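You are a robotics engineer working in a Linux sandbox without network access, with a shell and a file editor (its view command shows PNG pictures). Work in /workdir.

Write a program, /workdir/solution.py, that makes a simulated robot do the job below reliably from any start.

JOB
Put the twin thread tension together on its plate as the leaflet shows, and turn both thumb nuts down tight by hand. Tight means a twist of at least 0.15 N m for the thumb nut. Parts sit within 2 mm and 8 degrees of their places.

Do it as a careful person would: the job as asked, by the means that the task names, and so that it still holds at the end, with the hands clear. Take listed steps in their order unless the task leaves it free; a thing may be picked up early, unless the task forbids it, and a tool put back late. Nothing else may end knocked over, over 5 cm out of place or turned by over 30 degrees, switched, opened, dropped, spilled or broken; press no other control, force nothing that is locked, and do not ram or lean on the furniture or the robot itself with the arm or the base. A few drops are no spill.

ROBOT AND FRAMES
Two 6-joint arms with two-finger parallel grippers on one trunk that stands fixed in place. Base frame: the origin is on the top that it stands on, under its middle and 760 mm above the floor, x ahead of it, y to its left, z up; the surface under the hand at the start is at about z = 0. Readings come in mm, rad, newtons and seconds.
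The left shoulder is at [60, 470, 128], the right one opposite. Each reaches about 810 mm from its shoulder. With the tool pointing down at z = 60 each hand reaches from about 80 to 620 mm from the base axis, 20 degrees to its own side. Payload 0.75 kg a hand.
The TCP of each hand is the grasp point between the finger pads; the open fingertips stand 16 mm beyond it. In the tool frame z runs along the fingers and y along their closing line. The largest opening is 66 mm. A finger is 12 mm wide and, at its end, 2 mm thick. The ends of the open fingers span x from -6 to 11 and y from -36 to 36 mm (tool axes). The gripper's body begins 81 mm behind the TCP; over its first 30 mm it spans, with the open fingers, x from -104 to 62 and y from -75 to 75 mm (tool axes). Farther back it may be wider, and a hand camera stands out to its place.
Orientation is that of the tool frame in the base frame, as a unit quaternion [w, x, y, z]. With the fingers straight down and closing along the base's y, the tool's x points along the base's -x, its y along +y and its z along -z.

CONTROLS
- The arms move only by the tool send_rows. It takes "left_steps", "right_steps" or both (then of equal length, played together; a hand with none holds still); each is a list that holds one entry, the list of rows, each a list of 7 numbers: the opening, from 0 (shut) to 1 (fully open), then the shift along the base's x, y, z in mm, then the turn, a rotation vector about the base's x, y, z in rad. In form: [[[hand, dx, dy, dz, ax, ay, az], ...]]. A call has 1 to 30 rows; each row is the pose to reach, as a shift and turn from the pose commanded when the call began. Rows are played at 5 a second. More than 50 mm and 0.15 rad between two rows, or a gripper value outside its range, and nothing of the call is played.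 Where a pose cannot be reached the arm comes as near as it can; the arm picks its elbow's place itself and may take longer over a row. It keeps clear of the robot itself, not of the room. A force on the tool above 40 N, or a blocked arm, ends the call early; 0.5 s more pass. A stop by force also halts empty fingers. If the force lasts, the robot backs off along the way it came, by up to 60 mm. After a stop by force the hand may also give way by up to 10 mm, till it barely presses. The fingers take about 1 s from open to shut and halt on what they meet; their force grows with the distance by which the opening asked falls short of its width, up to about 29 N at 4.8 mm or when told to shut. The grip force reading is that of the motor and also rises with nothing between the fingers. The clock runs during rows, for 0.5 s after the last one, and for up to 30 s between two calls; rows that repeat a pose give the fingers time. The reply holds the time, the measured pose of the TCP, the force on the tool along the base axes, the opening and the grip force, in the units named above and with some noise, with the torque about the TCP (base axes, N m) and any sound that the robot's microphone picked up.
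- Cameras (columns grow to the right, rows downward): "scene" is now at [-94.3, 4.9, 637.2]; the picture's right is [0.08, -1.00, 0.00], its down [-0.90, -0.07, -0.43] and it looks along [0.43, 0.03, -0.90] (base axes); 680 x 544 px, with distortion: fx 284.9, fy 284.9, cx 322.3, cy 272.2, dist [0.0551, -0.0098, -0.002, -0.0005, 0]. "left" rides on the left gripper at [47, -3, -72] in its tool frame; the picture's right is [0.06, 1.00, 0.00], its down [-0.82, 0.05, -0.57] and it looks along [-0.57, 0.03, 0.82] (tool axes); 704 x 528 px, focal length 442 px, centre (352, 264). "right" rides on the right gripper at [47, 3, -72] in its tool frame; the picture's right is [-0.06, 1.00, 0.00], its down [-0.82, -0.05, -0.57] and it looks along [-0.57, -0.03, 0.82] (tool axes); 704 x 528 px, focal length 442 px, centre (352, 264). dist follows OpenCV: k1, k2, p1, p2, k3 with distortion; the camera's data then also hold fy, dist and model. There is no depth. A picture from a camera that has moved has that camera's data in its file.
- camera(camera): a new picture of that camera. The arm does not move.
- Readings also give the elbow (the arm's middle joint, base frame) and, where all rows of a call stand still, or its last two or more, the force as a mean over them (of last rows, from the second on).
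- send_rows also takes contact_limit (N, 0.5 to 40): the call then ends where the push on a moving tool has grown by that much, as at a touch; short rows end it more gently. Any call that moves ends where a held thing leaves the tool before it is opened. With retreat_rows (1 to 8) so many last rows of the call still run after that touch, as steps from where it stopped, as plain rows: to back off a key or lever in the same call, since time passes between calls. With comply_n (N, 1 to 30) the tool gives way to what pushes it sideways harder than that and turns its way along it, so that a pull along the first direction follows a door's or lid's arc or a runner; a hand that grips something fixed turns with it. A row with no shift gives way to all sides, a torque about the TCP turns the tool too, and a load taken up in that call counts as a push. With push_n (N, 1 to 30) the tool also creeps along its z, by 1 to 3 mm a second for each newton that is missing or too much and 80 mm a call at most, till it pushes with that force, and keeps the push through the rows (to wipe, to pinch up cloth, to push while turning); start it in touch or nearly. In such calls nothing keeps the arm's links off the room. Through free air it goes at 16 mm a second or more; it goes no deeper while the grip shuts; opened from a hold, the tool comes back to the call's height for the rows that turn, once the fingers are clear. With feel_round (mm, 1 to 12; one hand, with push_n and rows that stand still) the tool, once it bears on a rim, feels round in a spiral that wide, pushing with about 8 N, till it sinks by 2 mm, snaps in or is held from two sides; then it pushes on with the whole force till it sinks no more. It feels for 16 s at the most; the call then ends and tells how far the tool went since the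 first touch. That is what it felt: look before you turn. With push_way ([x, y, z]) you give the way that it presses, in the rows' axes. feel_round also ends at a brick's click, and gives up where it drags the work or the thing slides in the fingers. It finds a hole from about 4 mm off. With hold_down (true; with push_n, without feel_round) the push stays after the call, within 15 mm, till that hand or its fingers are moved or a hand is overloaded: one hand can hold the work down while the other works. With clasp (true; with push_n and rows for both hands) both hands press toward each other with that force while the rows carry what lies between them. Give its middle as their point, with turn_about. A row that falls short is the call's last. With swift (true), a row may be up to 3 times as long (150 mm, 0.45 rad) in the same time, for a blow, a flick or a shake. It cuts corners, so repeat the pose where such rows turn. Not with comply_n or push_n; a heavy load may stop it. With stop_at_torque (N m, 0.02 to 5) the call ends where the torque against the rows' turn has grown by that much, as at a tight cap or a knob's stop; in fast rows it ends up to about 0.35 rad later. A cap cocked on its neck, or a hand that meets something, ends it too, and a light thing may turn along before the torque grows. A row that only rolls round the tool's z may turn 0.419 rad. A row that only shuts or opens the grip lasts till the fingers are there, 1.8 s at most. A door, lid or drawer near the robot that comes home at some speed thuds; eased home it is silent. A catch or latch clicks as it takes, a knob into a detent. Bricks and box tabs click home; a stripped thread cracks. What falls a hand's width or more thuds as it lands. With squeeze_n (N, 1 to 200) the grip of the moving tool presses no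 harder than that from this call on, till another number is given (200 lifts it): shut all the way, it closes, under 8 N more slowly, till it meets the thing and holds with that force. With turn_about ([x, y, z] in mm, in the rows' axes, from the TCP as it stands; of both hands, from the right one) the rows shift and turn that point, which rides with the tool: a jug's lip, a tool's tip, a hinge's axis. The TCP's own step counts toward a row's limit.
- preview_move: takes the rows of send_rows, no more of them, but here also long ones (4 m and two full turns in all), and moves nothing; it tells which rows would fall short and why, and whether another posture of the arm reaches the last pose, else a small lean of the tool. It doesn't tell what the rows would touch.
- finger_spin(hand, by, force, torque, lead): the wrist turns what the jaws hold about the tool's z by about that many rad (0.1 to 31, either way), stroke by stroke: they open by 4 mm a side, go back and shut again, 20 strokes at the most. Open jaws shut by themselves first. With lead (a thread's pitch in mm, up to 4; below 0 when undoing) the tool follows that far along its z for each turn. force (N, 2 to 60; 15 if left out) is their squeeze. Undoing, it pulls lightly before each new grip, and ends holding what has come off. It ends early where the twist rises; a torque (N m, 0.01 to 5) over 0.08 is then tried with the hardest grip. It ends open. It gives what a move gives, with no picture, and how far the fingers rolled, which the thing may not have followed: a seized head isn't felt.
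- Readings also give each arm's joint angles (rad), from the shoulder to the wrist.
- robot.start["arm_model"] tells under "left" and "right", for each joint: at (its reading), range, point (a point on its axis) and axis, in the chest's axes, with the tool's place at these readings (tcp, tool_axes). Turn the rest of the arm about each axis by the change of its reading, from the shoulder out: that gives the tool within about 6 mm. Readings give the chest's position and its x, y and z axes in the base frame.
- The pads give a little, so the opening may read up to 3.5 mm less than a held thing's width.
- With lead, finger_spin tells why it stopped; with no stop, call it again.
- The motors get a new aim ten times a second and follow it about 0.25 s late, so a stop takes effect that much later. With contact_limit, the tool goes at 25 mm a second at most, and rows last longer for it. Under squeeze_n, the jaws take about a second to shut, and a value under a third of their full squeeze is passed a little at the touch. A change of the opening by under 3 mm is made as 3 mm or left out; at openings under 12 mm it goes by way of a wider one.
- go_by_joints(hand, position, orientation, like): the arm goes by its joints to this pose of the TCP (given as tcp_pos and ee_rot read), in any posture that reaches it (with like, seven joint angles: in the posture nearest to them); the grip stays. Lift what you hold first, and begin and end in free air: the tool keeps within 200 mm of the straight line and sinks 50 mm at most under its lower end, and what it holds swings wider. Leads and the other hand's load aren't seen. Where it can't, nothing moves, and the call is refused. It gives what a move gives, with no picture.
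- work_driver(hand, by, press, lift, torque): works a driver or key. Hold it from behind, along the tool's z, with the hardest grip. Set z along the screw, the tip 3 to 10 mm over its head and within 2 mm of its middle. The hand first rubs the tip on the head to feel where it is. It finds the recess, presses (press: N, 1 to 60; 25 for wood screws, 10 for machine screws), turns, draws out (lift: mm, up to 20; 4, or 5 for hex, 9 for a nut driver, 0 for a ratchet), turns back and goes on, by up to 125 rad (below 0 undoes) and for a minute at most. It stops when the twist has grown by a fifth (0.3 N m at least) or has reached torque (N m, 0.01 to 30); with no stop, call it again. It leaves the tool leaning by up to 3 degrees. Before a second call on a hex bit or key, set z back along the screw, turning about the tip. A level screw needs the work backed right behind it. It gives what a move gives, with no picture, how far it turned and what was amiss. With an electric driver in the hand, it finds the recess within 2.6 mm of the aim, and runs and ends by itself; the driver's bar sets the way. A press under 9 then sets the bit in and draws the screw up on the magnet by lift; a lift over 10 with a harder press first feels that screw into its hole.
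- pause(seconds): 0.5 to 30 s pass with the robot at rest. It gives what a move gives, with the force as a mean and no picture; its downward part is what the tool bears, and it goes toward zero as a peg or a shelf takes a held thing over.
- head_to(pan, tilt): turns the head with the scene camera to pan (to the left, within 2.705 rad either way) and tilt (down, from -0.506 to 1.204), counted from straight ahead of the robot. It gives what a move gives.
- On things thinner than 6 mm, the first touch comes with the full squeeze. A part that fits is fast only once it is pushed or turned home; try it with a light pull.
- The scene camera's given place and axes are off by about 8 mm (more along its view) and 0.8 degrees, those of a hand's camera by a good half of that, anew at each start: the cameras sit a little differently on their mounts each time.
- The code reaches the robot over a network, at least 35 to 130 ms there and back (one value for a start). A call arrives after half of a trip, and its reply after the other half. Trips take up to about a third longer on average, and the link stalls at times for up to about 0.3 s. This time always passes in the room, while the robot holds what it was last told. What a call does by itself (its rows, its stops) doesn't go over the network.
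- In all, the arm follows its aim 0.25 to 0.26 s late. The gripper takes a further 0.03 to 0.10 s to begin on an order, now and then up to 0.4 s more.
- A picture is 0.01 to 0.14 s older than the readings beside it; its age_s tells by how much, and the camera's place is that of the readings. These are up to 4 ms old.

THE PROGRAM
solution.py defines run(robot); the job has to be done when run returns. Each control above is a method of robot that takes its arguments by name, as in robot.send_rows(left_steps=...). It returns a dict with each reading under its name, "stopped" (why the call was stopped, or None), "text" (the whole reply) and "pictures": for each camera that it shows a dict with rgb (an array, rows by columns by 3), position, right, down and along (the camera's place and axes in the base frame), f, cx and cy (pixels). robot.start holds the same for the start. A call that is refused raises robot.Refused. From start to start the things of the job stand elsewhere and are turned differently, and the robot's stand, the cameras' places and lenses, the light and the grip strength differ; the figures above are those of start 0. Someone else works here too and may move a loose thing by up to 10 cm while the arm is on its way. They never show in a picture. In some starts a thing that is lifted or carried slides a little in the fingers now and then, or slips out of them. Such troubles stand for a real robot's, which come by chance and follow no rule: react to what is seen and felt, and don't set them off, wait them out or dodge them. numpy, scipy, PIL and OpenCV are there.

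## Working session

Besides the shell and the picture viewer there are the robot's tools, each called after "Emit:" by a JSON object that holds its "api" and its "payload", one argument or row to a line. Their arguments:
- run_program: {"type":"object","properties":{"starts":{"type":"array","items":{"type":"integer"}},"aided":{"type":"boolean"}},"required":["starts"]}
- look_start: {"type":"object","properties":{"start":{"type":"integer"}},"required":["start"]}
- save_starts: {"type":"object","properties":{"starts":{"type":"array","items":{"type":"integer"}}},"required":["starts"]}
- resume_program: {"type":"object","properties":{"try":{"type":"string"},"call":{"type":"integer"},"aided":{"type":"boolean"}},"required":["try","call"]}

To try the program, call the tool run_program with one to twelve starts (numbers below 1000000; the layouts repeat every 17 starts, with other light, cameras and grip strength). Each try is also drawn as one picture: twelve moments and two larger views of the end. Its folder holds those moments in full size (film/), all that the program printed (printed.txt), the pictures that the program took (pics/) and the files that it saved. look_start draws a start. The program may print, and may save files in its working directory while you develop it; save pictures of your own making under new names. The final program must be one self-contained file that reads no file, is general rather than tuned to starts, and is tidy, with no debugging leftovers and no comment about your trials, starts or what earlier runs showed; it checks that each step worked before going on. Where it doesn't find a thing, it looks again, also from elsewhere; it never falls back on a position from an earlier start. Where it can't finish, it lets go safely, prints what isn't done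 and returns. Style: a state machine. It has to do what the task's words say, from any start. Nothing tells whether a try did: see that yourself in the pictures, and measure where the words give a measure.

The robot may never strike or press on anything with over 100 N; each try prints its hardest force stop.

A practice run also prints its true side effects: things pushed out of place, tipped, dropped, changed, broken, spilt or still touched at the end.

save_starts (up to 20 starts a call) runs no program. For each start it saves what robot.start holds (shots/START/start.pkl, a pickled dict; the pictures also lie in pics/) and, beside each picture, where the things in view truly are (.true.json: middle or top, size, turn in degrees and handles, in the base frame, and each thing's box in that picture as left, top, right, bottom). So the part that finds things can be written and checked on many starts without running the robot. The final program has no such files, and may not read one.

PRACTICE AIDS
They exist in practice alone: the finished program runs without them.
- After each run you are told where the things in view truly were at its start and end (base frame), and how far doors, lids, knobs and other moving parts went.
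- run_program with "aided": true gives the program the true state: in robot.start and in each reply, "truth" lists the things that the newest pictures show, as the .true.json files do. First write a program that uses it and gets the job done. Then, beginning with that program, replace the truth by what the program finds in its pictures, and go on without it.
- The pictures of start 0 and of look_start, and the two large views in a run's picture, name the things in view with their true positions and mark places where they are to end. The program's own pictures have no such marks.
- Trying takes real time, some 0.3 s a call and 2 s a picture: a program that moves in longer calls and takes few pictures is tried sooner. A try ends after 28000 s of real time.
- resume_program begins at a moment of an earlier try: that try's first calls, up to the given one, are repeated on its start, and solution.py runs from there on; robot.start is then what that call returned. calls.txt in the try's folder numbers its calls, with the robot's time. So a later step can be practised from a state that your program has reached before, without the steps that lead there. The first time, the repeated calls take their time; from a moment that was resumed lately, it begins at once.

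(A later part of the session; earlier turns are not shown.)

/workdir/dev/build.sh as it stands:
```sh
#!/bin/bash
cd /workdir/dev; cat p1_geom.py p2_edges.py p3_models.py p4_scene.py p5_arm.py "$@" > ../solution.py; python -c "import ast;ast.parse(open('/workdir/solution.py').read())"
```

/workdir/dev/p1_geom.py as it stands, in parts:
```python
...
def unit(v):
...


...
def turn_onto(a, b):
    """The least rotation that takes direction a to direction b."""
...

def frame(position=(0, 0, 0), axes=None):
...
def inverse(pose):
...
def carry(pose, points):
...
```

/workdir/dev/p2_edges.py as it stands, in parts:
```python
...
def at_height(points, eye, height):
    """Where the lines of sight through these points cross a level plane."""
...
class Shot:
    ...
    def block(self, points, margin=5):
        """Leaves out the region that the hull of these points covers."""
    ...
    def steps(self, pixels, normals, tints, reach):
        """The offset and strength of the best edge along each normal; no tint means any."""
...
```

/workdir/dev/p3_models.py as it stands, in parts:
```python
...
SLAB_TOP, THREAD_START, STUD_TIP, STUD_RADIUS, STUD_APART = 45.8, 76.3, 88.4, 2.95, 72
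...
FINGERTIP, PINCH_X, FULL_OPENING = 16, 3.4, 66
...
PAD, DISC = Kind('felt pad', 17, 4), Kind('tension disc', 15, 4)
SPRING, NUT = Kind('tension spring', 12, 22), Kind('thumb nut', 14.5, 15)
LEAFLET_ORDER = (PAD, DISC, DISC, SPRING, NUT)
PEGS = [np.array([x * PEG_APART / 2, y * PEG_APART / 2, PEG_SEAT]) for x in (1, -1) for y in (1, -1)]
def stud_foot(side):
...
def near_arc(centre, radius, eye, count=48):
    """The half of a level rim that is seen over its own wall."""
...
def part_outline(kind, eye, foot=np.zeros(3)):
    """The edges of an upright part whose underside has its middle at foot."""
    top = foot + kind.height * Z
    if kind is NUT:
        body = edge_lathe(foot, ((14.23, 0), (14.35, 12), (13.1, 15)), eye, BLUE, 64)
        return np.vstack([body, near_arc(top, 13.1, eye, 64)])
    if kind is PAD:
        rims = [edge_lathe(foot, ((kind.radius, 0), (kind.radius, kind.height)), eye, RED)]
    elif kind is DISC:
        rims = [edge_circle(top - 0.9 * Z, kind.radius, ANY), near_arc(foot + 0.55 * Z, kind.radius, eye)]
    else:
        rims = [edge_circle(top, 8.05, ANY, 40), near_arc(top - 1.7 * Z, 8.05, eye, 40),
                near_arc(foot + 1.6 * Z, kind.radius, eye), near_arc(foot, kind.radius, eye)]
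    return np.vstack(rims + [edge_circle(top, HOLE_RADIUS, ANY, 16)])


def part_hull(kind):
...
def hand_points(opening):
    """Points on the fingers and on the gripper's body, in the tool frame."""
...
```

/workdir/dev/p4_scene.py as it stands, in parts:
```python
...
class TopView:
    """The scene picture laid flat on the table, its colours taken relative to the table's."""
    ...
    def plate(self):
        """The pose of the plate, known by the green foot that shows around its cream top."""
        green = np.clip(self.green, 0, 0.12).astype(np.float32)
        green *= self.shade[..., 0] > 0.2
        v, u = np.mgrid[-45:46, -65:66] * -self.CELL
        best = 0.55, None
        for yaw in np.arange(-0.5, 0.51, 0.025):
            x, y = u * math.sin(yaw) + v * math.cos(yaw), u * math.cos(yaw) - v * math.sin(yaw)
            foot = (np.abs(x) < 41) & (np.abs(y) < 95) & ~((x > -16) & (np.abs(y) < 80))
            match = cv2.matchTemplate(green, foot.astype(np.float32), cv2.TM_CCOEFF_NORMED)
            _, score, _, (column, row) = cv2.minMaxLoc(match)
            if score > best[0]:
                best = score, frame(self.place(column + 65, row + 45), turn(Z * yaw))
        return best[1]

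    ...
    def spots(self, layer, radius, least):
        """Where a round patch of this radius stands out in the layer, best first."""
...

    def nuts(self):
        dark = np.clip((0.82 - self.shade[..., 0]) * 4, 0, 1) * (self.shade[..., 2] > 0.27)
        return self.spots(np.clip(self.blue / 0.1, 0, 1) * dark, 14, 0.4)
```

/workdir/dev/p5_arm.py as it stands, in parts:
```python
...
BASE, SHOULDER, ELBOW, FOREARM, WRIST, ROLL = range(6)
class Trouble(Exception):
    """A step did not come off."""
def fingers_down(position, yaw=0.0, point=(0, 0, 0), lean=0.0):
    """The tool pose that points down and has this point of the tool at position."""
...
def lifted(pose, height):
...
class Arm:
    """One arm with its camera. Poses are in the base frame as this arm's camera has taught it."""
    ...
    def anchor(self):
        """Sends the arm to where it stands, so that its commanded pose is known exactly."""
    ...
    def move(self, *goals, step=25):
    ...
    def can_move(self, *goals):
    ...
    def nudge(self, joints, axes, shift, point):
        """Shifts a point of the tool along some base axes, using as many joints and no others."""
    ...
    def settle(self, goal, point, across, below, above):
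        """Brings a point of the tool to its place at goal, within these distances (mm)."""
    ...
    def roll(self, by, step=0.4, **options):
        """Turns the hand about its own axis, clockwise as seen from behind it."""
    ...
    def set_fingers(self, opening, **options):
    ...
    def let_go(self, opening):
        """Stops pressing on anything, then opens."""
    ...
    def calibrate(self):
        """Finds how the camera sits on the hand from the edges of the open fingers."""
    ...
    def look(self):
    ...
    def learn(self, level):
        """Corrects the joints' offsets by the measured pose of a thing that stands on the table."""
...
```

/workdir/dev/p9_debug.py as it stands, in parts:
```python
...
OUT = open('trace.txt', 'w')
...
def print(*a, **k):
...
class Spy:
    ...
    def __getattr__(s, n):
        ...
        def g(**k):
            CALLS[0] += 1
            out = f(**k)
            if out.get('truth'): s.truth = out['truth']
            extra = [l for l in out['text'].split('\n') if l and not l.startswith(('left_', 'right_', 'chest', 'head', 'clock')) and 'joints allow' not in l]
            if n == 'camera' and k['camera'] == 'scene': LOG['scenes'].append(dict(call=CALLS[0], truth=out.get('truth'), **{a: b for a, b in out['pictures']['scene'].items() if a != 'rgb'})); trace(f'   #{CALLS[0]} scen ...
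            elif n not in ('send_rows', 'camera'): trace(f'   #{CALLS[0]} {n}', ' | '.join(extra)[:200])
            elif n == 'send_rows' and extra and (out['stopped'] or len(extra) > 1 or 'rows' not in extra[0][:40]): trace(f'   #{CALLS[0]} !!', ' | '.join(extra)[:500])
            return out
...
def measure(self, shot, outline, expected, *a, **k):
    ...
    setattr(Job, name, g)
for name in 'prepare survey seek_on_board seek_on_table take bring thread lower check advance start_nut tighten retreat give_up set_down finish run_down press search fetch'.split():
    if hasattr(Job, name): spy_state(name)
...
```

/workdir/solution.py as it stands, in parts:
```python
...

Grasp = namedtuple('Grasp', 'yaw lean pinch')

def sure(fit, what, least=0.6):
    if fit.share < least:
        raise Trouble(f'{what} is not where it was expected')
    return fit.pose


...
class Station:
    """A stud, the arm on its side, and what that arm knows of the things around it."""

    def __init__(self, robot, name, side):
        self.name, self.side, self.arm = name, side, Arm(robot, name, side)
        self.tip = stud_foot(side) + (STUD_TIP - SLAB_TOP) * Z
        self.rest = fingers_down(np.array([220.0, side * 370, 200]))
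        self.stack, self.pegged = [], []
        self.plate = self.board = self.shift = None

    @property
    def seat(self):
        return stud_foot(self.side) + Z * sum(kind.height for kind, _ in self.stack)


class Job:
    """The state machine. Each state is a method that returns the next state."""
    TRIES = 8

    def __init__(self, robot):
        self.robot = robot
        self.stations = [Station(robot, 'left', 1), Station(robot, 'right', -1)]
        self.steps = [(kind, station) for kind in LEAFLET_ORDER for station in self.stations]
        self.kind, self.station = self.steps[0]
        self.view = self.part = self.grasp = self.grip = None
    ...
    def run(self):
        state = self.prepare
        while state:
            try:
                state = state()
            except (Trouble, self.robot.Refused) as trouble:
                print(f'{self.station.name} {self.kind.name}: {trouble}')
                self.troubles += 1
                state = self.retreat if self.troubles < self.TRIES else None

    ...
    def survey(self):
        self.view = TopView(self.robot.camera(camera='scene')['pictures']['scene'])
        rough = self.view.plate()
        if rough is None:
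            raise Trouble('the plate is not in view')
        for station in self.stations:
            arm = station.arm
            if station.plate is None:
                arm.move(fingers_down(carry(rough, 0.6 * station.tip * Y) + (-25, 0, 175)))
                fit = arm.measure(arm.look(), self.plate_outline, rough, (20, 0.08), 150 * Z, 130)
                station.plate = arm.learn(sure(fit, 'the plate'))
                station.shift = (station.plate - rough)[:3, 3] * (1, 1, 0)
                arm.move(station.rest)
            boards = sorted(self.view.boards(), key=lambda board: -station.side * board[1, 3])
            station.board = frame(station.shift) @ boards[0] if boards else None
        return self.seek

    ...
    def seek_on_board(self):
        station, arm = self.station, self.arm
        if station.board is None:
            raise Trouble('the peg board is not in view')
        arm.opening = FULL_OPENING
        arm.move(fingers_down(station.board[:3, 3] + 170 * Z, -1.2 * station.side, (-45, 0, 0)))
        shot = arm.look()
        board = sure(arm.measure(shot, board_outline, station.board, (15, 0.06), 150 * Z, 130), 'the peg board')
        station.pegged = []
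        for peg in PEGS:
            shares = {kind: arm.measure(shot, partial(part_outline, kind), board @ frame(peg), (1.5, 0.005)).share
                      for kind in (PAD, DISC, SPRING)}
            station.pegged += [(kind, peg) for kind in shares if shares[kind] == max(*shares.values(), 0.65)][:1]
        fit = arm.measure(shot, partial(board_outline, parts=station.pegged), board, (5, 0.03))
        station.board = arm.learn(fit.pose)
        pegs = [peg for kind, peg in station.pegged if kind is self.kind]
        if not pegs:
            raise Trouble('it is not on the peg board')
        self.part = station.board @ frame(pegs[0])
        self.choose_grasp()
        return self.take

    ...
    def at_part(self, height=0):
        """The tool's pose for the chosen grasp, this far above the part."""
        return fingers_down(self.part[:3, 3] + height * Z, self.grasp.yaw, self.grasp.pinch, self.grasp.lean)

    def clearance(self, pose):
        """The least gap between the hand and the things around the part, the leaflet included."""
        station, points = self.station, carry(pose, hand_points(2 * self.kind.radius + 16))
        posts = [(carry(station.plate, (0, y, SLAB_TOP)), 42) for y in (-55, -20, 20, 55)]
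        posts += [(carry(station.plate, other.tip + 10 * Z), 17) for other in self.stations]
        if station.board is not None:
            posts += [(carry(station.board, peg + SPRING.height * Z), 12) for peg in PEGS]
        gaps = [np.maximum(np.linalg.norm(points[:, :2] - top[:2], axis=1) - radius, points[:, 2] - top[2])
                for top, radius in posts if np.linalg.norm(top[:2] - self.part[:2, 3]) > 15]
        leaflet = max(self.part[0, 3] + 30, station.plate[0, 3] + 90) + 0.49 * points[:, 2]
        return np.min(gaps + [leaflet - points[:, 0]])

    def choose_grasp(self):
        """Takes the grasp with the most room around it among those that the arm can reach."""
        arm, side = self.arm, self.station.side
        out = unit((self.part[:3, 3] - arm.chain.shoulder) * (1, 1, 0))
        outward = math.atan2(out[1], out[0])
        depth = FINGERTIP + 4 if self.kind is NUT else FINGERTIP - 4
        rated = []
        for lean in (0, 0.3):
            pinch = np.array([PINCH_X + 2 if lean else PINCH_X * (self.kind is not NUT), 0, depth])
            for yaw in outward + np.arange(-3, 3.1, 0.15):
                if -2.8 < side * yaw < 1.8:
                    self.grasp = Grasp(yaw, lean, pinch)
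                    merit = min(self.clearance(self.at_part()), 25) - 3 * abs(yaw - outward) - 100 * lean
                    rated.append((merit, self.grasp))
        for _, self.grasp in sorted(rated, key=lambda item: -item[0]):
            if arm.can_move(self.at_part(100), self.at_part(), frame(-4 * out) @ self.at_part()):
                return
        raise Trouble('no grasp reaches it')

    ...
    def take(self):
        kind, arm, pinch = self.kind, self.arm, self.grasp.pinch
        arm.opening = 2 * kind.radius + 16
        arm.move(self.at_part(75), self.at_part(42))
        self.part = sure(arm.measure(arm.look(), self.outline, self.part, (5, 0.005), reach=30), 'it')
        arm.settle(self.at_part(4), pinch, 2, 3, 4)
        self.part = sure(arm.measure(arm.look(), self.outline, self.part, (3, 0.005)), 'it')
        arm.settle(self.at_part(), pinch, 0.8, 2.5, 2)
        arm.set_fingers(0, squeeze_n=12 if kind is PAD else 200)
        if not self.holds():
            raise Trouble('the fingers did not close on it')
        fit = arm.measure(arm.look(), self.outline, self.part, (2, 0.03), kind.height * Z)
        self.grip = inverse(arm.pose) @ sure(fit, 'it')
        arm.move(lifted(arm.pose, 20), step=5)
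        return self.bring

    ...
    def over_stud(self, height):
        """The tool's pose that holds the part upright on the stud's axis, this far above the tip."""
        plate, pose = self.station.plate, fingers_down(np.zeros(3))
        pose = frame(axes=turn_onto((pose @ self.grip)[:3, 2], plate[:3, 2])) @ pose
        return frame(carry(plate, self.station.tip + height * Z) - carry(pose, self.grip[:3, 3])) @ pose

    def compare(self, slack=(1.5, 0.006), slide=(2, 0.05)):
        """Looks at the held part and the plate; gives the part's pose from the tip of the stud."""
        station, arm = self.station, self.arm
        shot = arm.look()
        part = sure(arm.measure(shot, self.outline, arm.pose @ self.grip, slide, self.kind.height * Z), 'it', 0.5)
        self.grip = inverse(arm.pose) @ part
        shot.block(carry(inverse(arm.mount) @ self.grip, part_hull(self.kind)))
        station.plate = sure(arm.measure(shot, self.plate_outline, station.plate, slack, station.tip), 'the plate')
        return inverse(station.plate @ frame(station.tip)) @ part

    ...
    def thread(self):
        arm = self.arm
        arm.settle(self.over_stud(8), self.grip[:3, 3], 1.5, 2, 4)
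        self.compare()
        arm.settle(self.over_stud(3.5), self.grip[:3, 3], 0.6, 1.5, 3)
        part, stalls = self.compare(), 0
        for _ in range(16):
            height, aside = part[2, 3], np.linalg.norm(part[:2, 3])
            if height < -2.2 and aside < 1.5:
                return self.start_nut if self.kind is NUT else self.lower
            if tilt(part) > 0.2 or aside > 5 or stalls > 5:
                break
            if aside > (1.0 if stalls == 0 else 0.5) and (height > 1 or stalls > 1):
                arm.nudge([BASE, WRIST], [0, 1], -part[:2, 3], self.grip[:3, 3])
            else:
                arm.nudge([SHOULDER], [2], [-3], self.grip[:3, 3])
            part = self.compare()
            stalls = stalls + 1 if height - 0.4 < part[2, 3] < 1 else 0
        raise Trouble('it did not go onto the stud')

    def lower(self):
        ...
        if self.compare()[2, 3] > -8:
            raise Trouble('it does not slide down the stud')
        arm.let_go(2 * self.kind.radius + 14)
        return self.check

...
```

View /tmp/a.png

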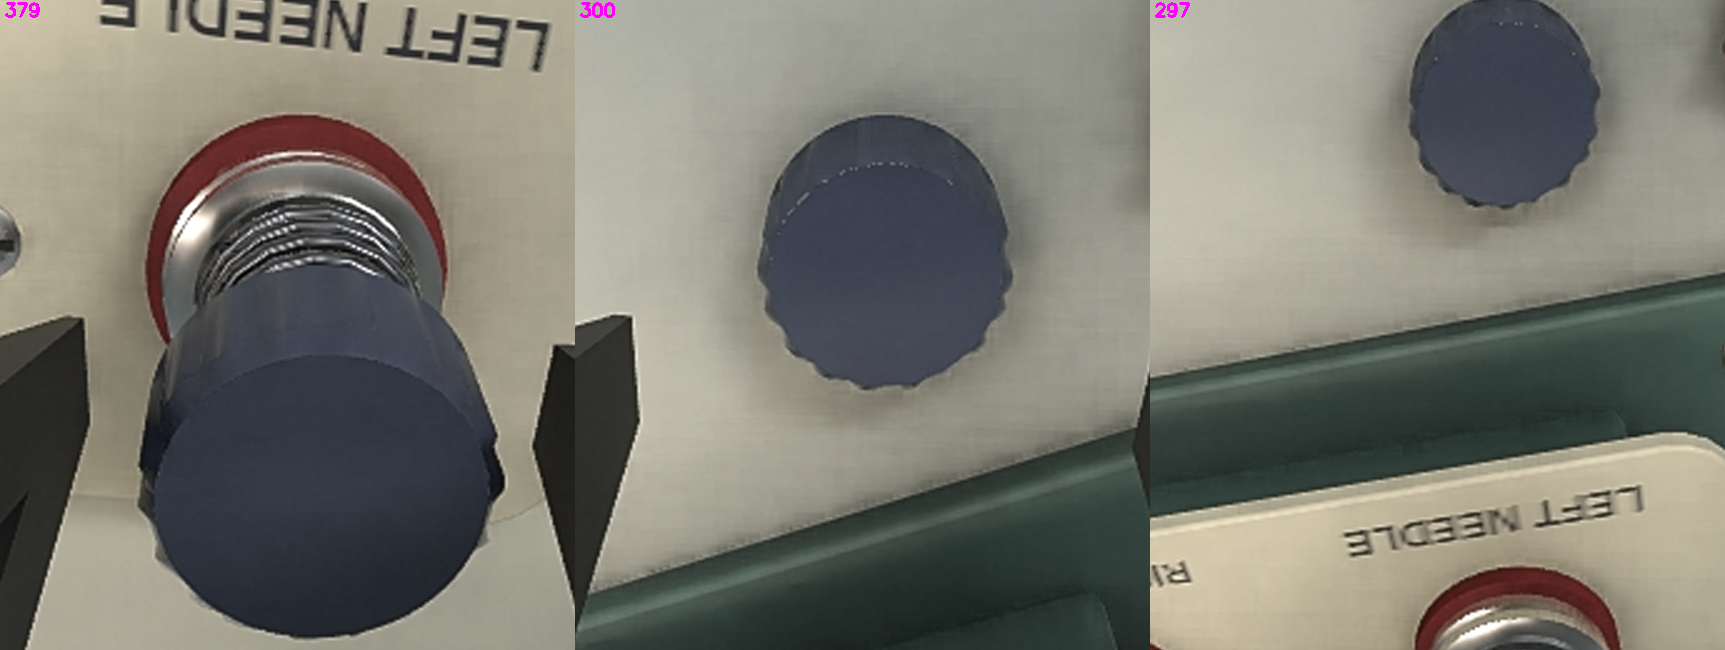

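```bash
cd /workdir; python - <<'E'
def sub(path, a, b):
    s=open(path).read(); assert s.count(a)==1, (path,a); open(path,'w').write(s.replace(a,b))
sub('/workdir/dev/p3_models.py',"((14.23, 0), (14.35, 12), (13.1, 15))","((14.4, 0), (14.5, 10.7), (13, 15))")
sub('/workdir/dev/p3_models.py',"near_arc(top, 13.1, eye, 64)","near_arc(top, 13.15, eye, 64)")
sub('/workdir/dev/p4_scene.py','''    def nuts(self):''','''    def changes(self, earlier):
        return self.spots(np.clip(np.abs(self.shade - earlier.shade).max(axis=2) * 3, 0, 1), 14, 0.12)

    def nuts(self):''')
E
cat > dev/p7_job.py <<'E'


# ---------------------------------------------------------------- the job

FIRM_TWIST = 0.22
Grasp = namedtuple('Grasp', 'yaw lean pinch')


def sure(fit, what, least=0.6):
    if fit.share < least:
        raise Trouble(f'{what} is not where it was expected')
    return fit.pose


def tilt(pose):
    return math.acos(np.clip(pose[2, 2], -1, 1))


def apart(a, b):
    return math.hypot(a[0] - b[0], a[1] - b[1])


class Station:
    """A stud, the arm on its side, and what that arm knows of the things around it."""

    def __init__(self, robot, name, side):
        self.name, self.side, self.arm = name, side, Arm(robot, name, side)
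        self.tip = stud_foot(side) + (STUD_TIP - SLAB_TOP) * Z
        self.rest = fingers_down(np.array([220.0, side * 370, 200]))
        self.stack, self.pegged = [], []
        self.plate = self.board = self.shift = None

    @property
    def seat(self):
        return stud_foot(self.side) + Z * sum(kind.height for kind, _ in self.stack)


class Job:
    """The state machine. Each state is a method that returns the next state."""
    TRIES = 6

    def __init__(self, robot):
        self.robot = robot
        self.stations = [Station(robot, 'left', 1), Station(robot, 'right', -1)]
        self.steps = [(kind, station) for kind in LEAFLET_ORDER for station in self.stations]
        self.kind, self.station = self.steps[0]
        self.view = self.earlier = self.part = self.grasp = self.grip = None
        self.troubles, self.free_twists = 0, []

    @property
    def arm(self):
        return self.station.arm

    def outline(self, eye):
        return part_outline(self.kind, eye)

    def plate_outline(self, eye):
        return plate_outline(eye, [part for station in self.stations for part in station.stack])

    def run(self):
        state = self.prepare
        while state:
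            try:
                state = state()
            except (Trouble, self.robot.Refused) as trouble:
                print(f'{self.station.name} {self.kind.name}: {trouble}')
                self.troubles += 1
                state = self.retreat if self.troubles < self.TRIES else None

    # -- finding things

    def prepare(self):
        self.robot.head_to(pan=0, tilt=1.12)
        for station in self.stations:
            station.arm.anchor()
            station.arm.move(station.rest)
            station.arm.calibrate()
        return self.survey

    def survey(self):
        self.view = TopView(self.robot.camera(camera='scene')['pictures']['scene'])
        if not self.troubles:
            self.earlier = self.view
        station, arm = self.station, self.arm
        if station.plate is None:
            rough = self.view.plate()
            if rough is None:
                raise Trouble('the plate is not in view')
            arm.move(fingers_down(carry(rough, 0.6 * station.tip * Y) + (-25, 0, 175)))
            fit = arm.measure(arm.look(), self.plate_outline, rough, (20, 15, 0.08), 150 * Z, 130)
            station.plate = arm.learn(sure(fit, 'the plate'))
            station.shift = (station.plate - rough)[:3, 3] * (1, 1, 0)
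        boards = self.view.boards()
        if len(boards) == 2:
            station.board = frame(station.shift) @ max(boards, key=lambda board: station.side * board[1, 3])
        return self.seek_on_table if self.kind is NUT else self.seek_on_board

    def seek_on_board(self):
        station, arm = self.station, self.arm
        if station.board is None:
            raise Trouble('the peg board is not in view')
        arm.move(fingers_down(station.board[:3, 3] + 170 * Z, -1.2 * station.side, (-45, 0, 0)))
        shot = arm.look()
        fit = arm.measure(shot, board_outline, station.board, (15, 12, 0.06), 150 * Z, 130)
        board = sure(fit, 'the peg board')
        station.pegged = []
        for peg in PEGS:
            shares = {kind: arm.measure(shot, partial(part_outline, kind), board @ frame(peg), (1.5, 1.5, 0.005)).share
                      for kind in (PAD, DISC, SPRING)}
            station.pegged += [(kind, peg) for kind in shares if shares[kind] == max(*shares.values(), 0.65)][:1]
        fit = arm.measure(shot, partial(board_outline, parts=station.pegged), board, (5, 5, 0.03))
        station.board = arm.learn(fit.pose)
        pegs = [peg for kind, peg in station.pegged if kind is self.kind]
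        if len(pegs) < self.steps.count(self.steps[0]):
            return self.seek_on_table
        self.part = station.board @ frame(pegs[0])
        return self.take

    def seek_on_table(self):
        station, arm = self.station, self.arm
        places = self.view.changes(self.earlier)[:4]
        if self.kind is NUT:
            tips = at_height(carry(station.plate, [other.tip for other in self.stations]) - station.shift,
                             self.view.eye, TopView.LEVEL)
            nuts = [place for place in self.view.nuts() if min(apart(place, tip) for tip in tips) > 30]
            places = sorted(nuts[:len(self.steps)], key=lambda place: -station.side * place[1])[:1] + places
        for place in places:
            self.part = frame(place + station.shift)
            self.choose_grasp(150, 120)
            arm.move(self.at_part(160), self.at_part(120))
            fit = arm.measure(arm.look(), self.outline, self.part, (12, 4, 0.01), reach=100)
            if fit.share > 0.7:
                self.part = fit.pose
                return self.take
        raise Trouble('it is not to be found')

    # -- taking a part

    def at_part(self, height=0):
        """The tool's pose for the chosen grasp, this far above the part."""
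        return fingers_down(self.part[:3, 3] + height * Z, self.grasp.yaw, self.grasp.pinch, self.grasp.lean)

    def clearance(self, pose):
        """The least gap between the hand and the things around the part, the leaflet included."""
        station, points = self.station, carry(pose, hand_points(2 * self.kind.radius + 16))
        posts = [(carry(station.plate, (0, y, SLAB_TOP)), 42) for y in (-55, -20, 20, 55)]
        posts += [(carry(station.plate, other.tip + 10 * Z), 17) for other in self.stations]
        if station.board is not None:
            posts += [(carry(station.board, peg + SPRING.height * Z), 12) for peg in PEGS]
        gaps = [np.maximum(np.linalg.norm(points[:, :2] - top[:2], axis=1) - radius, points[:, 2] - top[2])
                for top, radius in posts if apart(top, self.part[:, 3]) > 15]
        leaflet = max(self.part[0, 3] + 30, station.plate[0, 3] + 90) + 0.49 * points[:, 2]
        return np.min(gaps + [leaflet - points[:, 0]])

    def choose_grasp(self, high, low):
        """Takes the grasp with the most room among those that the arm reaches at these heights."""
        arm, side = self.arm, self.station.side
        out = unit((self.part[:3, 3] - arm.chain.shoulder) * (1, 1, 0))
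        outward = math.atan2(out[1], out[0])
        depth = FINGERTIP + 3 if self.kind is NUT else FINGERTIP - (4 if self.part[2, 3] > 15 else 0)
        rated = []
        for lean in (0, 0.2, 0.35):
            for yaw in outward + np.arange(-20, 21) * 0.15:
                if -2.8 < side * yaw < 1.8:
                    self.grasp = Grasp(yaw, lean, np.array([PINCH_X + 9 * lean, 0, depth]))
                    room = min(self.clearance(self.at_part(low)), 25)
                    rated.append((room - 3 * abs(yaw - outward) - 60 * lean, self.grasp))
        for _, self.grasp in sorted(rated, key=lambda item: -item[0]):
            if arm.can_move(self.at_part(high), self.at_part(low), frame(-3 * out) @ self.at_part(low)):
                return
        raise Trouble('no grasp reaches it')

    def holds(self):
        return self.arm.opening == 0 and -6 < self.arm.width - 2 * self.kind.radius < 2

    def take(self):
        self.choose_grasp(100, 0)
        kind, arm, pinch = self.kind, self.arm, self.grasp.pinch
        arm.opening = 2 * kind.radius + 16
        arm.move(self.at_part(max(120 - self.part[2, 3], 75)), self.at_part(42))
        self.part = sure(arm.measure(arm.look(), self.outline, self.part, (5, 4, 0.005), reach=30), 'it')
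        arm.settle(self.at_part(4), pinch, 2, 3, 4)
        self.part = sure(arm.measure(arm.look(), self.outline, self.part, (3, 3, 0.005)), 'it')
        arm.settle(self.at_part(), pinch, 0.8, 2.5, 2)
        arm.set_fingers(0, squeeze_n=12 if kind is PAD else 200)
        if not self.holds():
            raise Trouble('the fingers did not close on it')
        fit = arm.measure(arm.look(), self.outline, self.part, (2, 2, 0.03), kind.height * Z)
        self.grip = inverse(arm.pose) @ sure(fit, 'it')
        arm.move(lifted(arm.pose, 20), step=5)
        return self.bring

    # -- putting it on its stud

    def over_stud(self, height):
        """The tool's pose that holds the part upright on the stud's axis, this far above the tip."""
        plate, pose = self.station.plate, fingers_down(np.zeros(3))
        pose = frame(axes=turn_onto((pose @ self.grip)[:3, 2], plate[:3, 2])) @ pose
        return frame(carry(plate, self.station.tip + height * Z) - carry(pose, self.grip[:3, 3])) @ pose

    def see_plate(self, shot, part, slack):
        """Measures the plate past the part; gives the part's pose from the tip of the stud."""
        station, arm = self.station, self.arm
        shot.block(carry(inverse(arm.pose @ arm.mount) @ part, part_hull(self.kind)))
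        fit = arm.measure(shot, self.plate_outline, station.plate, slack, station.tip)
        station.plate = sure(fit, 'the plate', 0.5)
        return inverse(station.plate @ frame(station.tip)) @ part

    def compare(self, slack=(1.5, 1.5, 0.006), slide=(2, 2, 0.05)):
        """Looks at the held part and the plate; gives the part's pose from the tip of the stud."""
        arm = self.arm
        shot = arm.look()
        fit = arm.measure(shot, self.outline, arm.pose @ self.grip, slide, self.kind.height * Z)
        self.grip = inverse(arm.pose) @ sure(fit, 'it', 0.5)
        return self.see_plate(shot, fit.pose, slack)

    def bring(self):
        arm, over = self.arm, self.over_stud(28)
        arm.move(lifted(arm.pose, max(over[2, 3] - arm.pose[2, 3], 0)), over)
        self.compare((5, 5, 0.02), (3, 3, 0.1))
        return self.thread

    def thread(self):
        arm = self.arm
        arm.settle(self.over_stud(8), self.grip[:3, 3], 1.5, 2, 4)
        self.compare()
        arm.settle(self.over_stud(3.5), self.grip[:3, 3], 0.6, 1.5, 3)
        part, stalls = self.compare(), 0
        for _ in range(16):
            height, aside = part[2, 3], np.linalg.norm(part[:2, 3])
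            if height < -2.2 and aside < 1.5:
                return self.start_nut if self.kind is NUT else self.lower
            if tilt(part) > 0.2 or aside > 5 or stalls > 5:
                break
            if aside > (1.0 if stalls == 0 else 0.5) and (height > 1 or stalls > 1):
                arm.nudge([BASE, WRIST], [0, 1], -part[:2, 3], self.grip[:3, 3])
            else:
                arm.nudge([SHOULDER], [2], [-3], self.grip[:3, 3])
            part = self.compare()
            stalls = stalls + 1 if height - 0.4 < part[2, 3] < 1 else 0
        raise Trouble('it did not go onto the stud')

    def lower(self):
        station, arm = self.station, self.arm
        drop = FINGERTIP - self.grip[2, 3] + 6
        place = carry(station.plate, station.seat + max(drop, 3) * Z)
        arm.move(frame(place - carry(arm.pose, self.grip[:3, 3])) @ arm.pose, step=4)
        if self.compare()[2, 3] > -5:
            raise Trouble('it does not slide down the stud')
        arm.let_go(2 * self.kind.radius + 14)
        return self.check

    def check(self):
        """Looks from aside whether the part has come to rest in its place."""
        station, arm, seat = self.station, self.arm, self.station.seat
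        tip = carry(station.plate, station.tip)
        arm.opening = FULL_OPENING if self.kind is NUT else arm.opening
        arm.move(lifted(arm.pose, tip[2] + 40 - arm.pose[2, 3]), step=12)
        arm.opening = FULL_OPENING
        arm.move(fingers_down(tip + (-20, 0, 40)))
        shot = arm.look()
        self.see_plate(shot, station.plate @ frame(seat), (3, 3, 0.015))
        shot = arm.look()
        fit = arm.measure(shot, self.outline, station.plate @ frame(seat), (0.5, 3, 0.03))
        part = inverse(station.plate @ frame(seat)) @ sure(fit, 'it', 0.5)
        print('SEATED', station.name, self.kind.name, part[:3, 3], round(tilt(part), 2), round(fit.share, 2), file=OUT)
        station.stack.append((self.kind, seat))
        return self.advance

    def advance(self):
        self.arm.move(lifted(self.arm.pose, 20), self.station.rest)
        self.steps.pop(0)
        self.troubles = 0
        if not self.steps:
            return None
        self.kind, self.station = self.steps[0]
        return self.survey

    # -- turning a nut down

    def start_nut(self):
        self.part, self.free_twists = self.arm.pose @ self.grip, []
        self.arm.let_go(40)
        self.grip = frame((0, 0, FINGERTIP + 1), np.diag([-1.0, 1, -1]))
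        return self.run_down

    def run_down(self):
        """One stroke: grips the nut and turns it by half a turn, or until it resists."""
        station, arm = self.station, self.arm
        shot = arm.look()
        self.part = sure(arm.measure(shot, self.outline, self.part, (3, 3, 0.03), NUT.height * Z), 'it')
        height = self.see_plate(shot, self.part, (3, 3, 0.015))[2, 3]
        gap = height + (station.tip - station.seat)[2]
        print('NUT gap', round(gap, 2), (inverse(arm.pose) @ self.part)[:3, 3], self.free_twists[-1:], file=OUT)
        if len(self.free_twists) > 24:
            raise Trouble('it does not run down the thread')
        arm.settle(self.over_stud(height), self.grip[:3, 3], 1.8, 4, 4)
        arm.roll(-1.5)
        arm.set_fingers(0, squeeze_n=200)
        if not self.holds():
            raise Trouble('the fingers did not close on it')
        try:
            arm.roll(3, step=0.4 if gap > 1.4 else 0.11, stop_at_torque=FIRM_TWIST)
        except Trouble:
            if gap > 1.4:
                raise
            return self.tighten
        self.free_twists.append(arm.twist)
        arm.set_fingers(40)
        arm.roll(-1.5)
        return self.run_down

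    def tighten(self):
        """Leans on the nut until the twist exceeds that of the free strokes by enough."""
        arm, needed = self.arm, FIRM_TWIST + np.median(self.free_twists or [0.08])
        for _ in range(12):
            arm.roll(0.015)
            print('TWIST', round(arm.twist, 3), round(needed, 3), arm.angles[ROLL], file=OUT)
            if arm.twist > needed:
                arm.let_go(40)
                return self.check
        arm.let_go(40)
        return self.run_down

    # -- when a step has failed

    def retreat(self):
        arm = self.arm
        if not self.holds():
            arm.let_go(min(max(arm.width + 10, 2 * self.kind.radius + 16), FULL_OPENING))
        arm.move(lifted(arm.pose, max(150 - arm.pose[2, 3], 0)), step=12)
        arm.anchor()
        if self.holds():
            return self.bring
        arm.opening = FULL_OPENING
        arm.move(self.station.rest)
        return self.survey


def run(robot):
    Job(robot).run()
E
grep -n "FULL_OPENING if" dev/p7_job.py; sed -i '/arm.opening = FULL_OPENING if self.kind is NUT else arm.opening/d' dev/p7_job.py
dev/build.sh p7_job.py p9_debug.py; nproc; free -g | head -2
```

```text
257:        arm.opening = FULL_OPENING if self.kind is NUT else arm.opening
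2
               total        used        free      shared  buff/cache   available
Mem:               3           0           3           0           0           3
```

```bash
cd /workdir; python - <<'E'
p='/workdir/dev/p7_job.py'
s=open(p).read()
a=s.index('    def check(self):'); b=s.index('    def advance(self):')
s=s[:a]+'''    def check(self):
        """Looks from aside whether the part is on the stud, and whether it sits in its place."""
        station, arm, kind, seat = self.station, self.arm, self.kind, self.station.seat
        tip = carry(station.plate, station.tip)
        arm.move(lifted(arm.pose, max(tip[2] + 40 - arm.pose[2, 3], 0)), step=12)
        arm.opening, self.grip = FULL_OPENING, None
        arm.move(fingers_down(tip + (-20, 0, 40)))
        shot = arm.look()
        outline = partial(self.plate_outline, added=[(kind, seat)])
        station.plate = sure(arm.measure(shot, outline, station.plate, (3, 3, 0.015), station.tip), 'the plate')
        for rise in np.arange(0, (station.tip - seat)[2], 6):
            fit = arm.measure(shot, self.outline, station.plate @ frame(seat + rise * Z), (0.5, 3, 0.03))
            self.part, part = fit.pose, inverse(station.plate @ frame(seat)) @ fit.pose
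            print('SEATED', station.name, kind.name, part[:3, 3], round(tilt(part), 2), round(fit.share, 2), file=OUT)
            if fit.share > 0.55 and part[2, 3] > -2.5:
                if kind is NUT and not self.tight:
                    return self.start_nut
                return self.advance if part[2, 3] < 2.5 and tilt(part) < 0.14 else self.take
        self.free_twists, self.tight = [], False
        raise Trouble('it is not on the stud')

'''+s[b:]
s=s.replace('''    def plate_outline(self, eye):
        return plate_outline(eye, [part for station in self.stations for part in station.stack])
''','''    def plate_outline(self, eye, added=()):
        return plate_outline(eye, [*added, *(part for station in self.stations for part in station.stack)])
''')
s=s.replace('''        self.arm.move(lifted(self.arm.pose, 20), self.station.rest)
        self.steps.pop(0)
        self.troubles = 0
''','''        self.station.stack.append((self.kind, self.station.seat))
        self.arm.move(lifted(self.arm.pose, 20), self.station.rest)
        self.steps.pop(0)
        self.troubles, self.free_twists, self.tight = 0, [], False
''')
s=s.replace("        self.troubles, self.free_twists = 0, []\n","        self.troubles, self.free_twists, self.tight = 0, [], False\n")
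s=s.replace("                return self.start_nut if self.kind is NUT else self.lower","                return self.lower")
s=s.replace('''        station, arm = self.station, self.arm
        drop = FINGERTIP - self.grip[2, 3] + 6
''','''        station, arm = self.station, self.arm
        if self.kind is NUT:
            self.part = arm.pose @ self.grip
            return self.start_nut
        drop = FINGERTIP - self.grip[2, 3] + 6
''')
s=s.replace('''        self.part, self.free_twists = self.arm.pose @ self.grip, []
        self.arm.let_go(40)
        self.grip = frame((0, 0, FINGERTIP + 1), np.diag([-1.0, 1, -1]))
        return self.run_down
''','''        self.arm.let_go(44)
        self.grip = frame((0, 0, FINGERTIP + 1), np.diag([-1.0, 1, -1]))
        self.free_twists.append(0.06)
        return self.run_down
''')
s=s.replace("np.median(self.free_twists or [0.08])","np.median(self.free_twists)")
s=s.replace('''            if arm.twist > needed:
                arm.let_go(40)
                return self.check
        arm.let_go(40)
        return self.run_down
''','''            self.tight = arm.twist > needed
            if self.tight:
                break
        arm.let_go(40)
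        return self.check
''')
a=s.index('    def retreat(self):'); b=s.index('def run(robot)')
s=s[:a]+'''    def retreat(self):
        arm = self.arm
        if self.free_twists or not self.holds():
            arm.let_go(min(max(arm.width + 10, 2 * self.kind.radius + 16), FULL_OPENING))
        arm.move(lifted(arm.pose, max(150 - arm.pose[2, 3], 0)), step=12)
        arm.anchor()
        if self.grip is not None:
            return self.bring if self.holds() else self.check
        arm.opening = FULL_OPENING
        arm.move(self.station.rest)
        return self.survey


'''+s[b:]
s=s.replace('''        fit = arm.measure(arm.look(), self.outline, self.part, (2, 2, 0.03), kind.height * Z)
        self.grip = inverse(arm.pose) @ sure(fit, 'it')
''','''        self.grip = inverse(arm.pose) @ self.part
        fit = arm.measure(arm.look(), self.outline, self.part, (2, 2, 0.03), kind.height * Z)
        self.grip = inverse(arm.pose) @ sure(fit, 'it')
''')
open(p,'w').write(s)
p='/workdir/dev/p9_debug.py'
s=open(p).read()
s=s.replace("'prepare survey seek_on_board","'prepare survey tighten_ seek_on_board").replace("tighten_ ","")
open(p,'w').write(s)
E
dev/build.sh p7_job.py p9_debug.py; python -m pyflakes solution.py 2>/dev/null | head
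```

```text
(no output)
```

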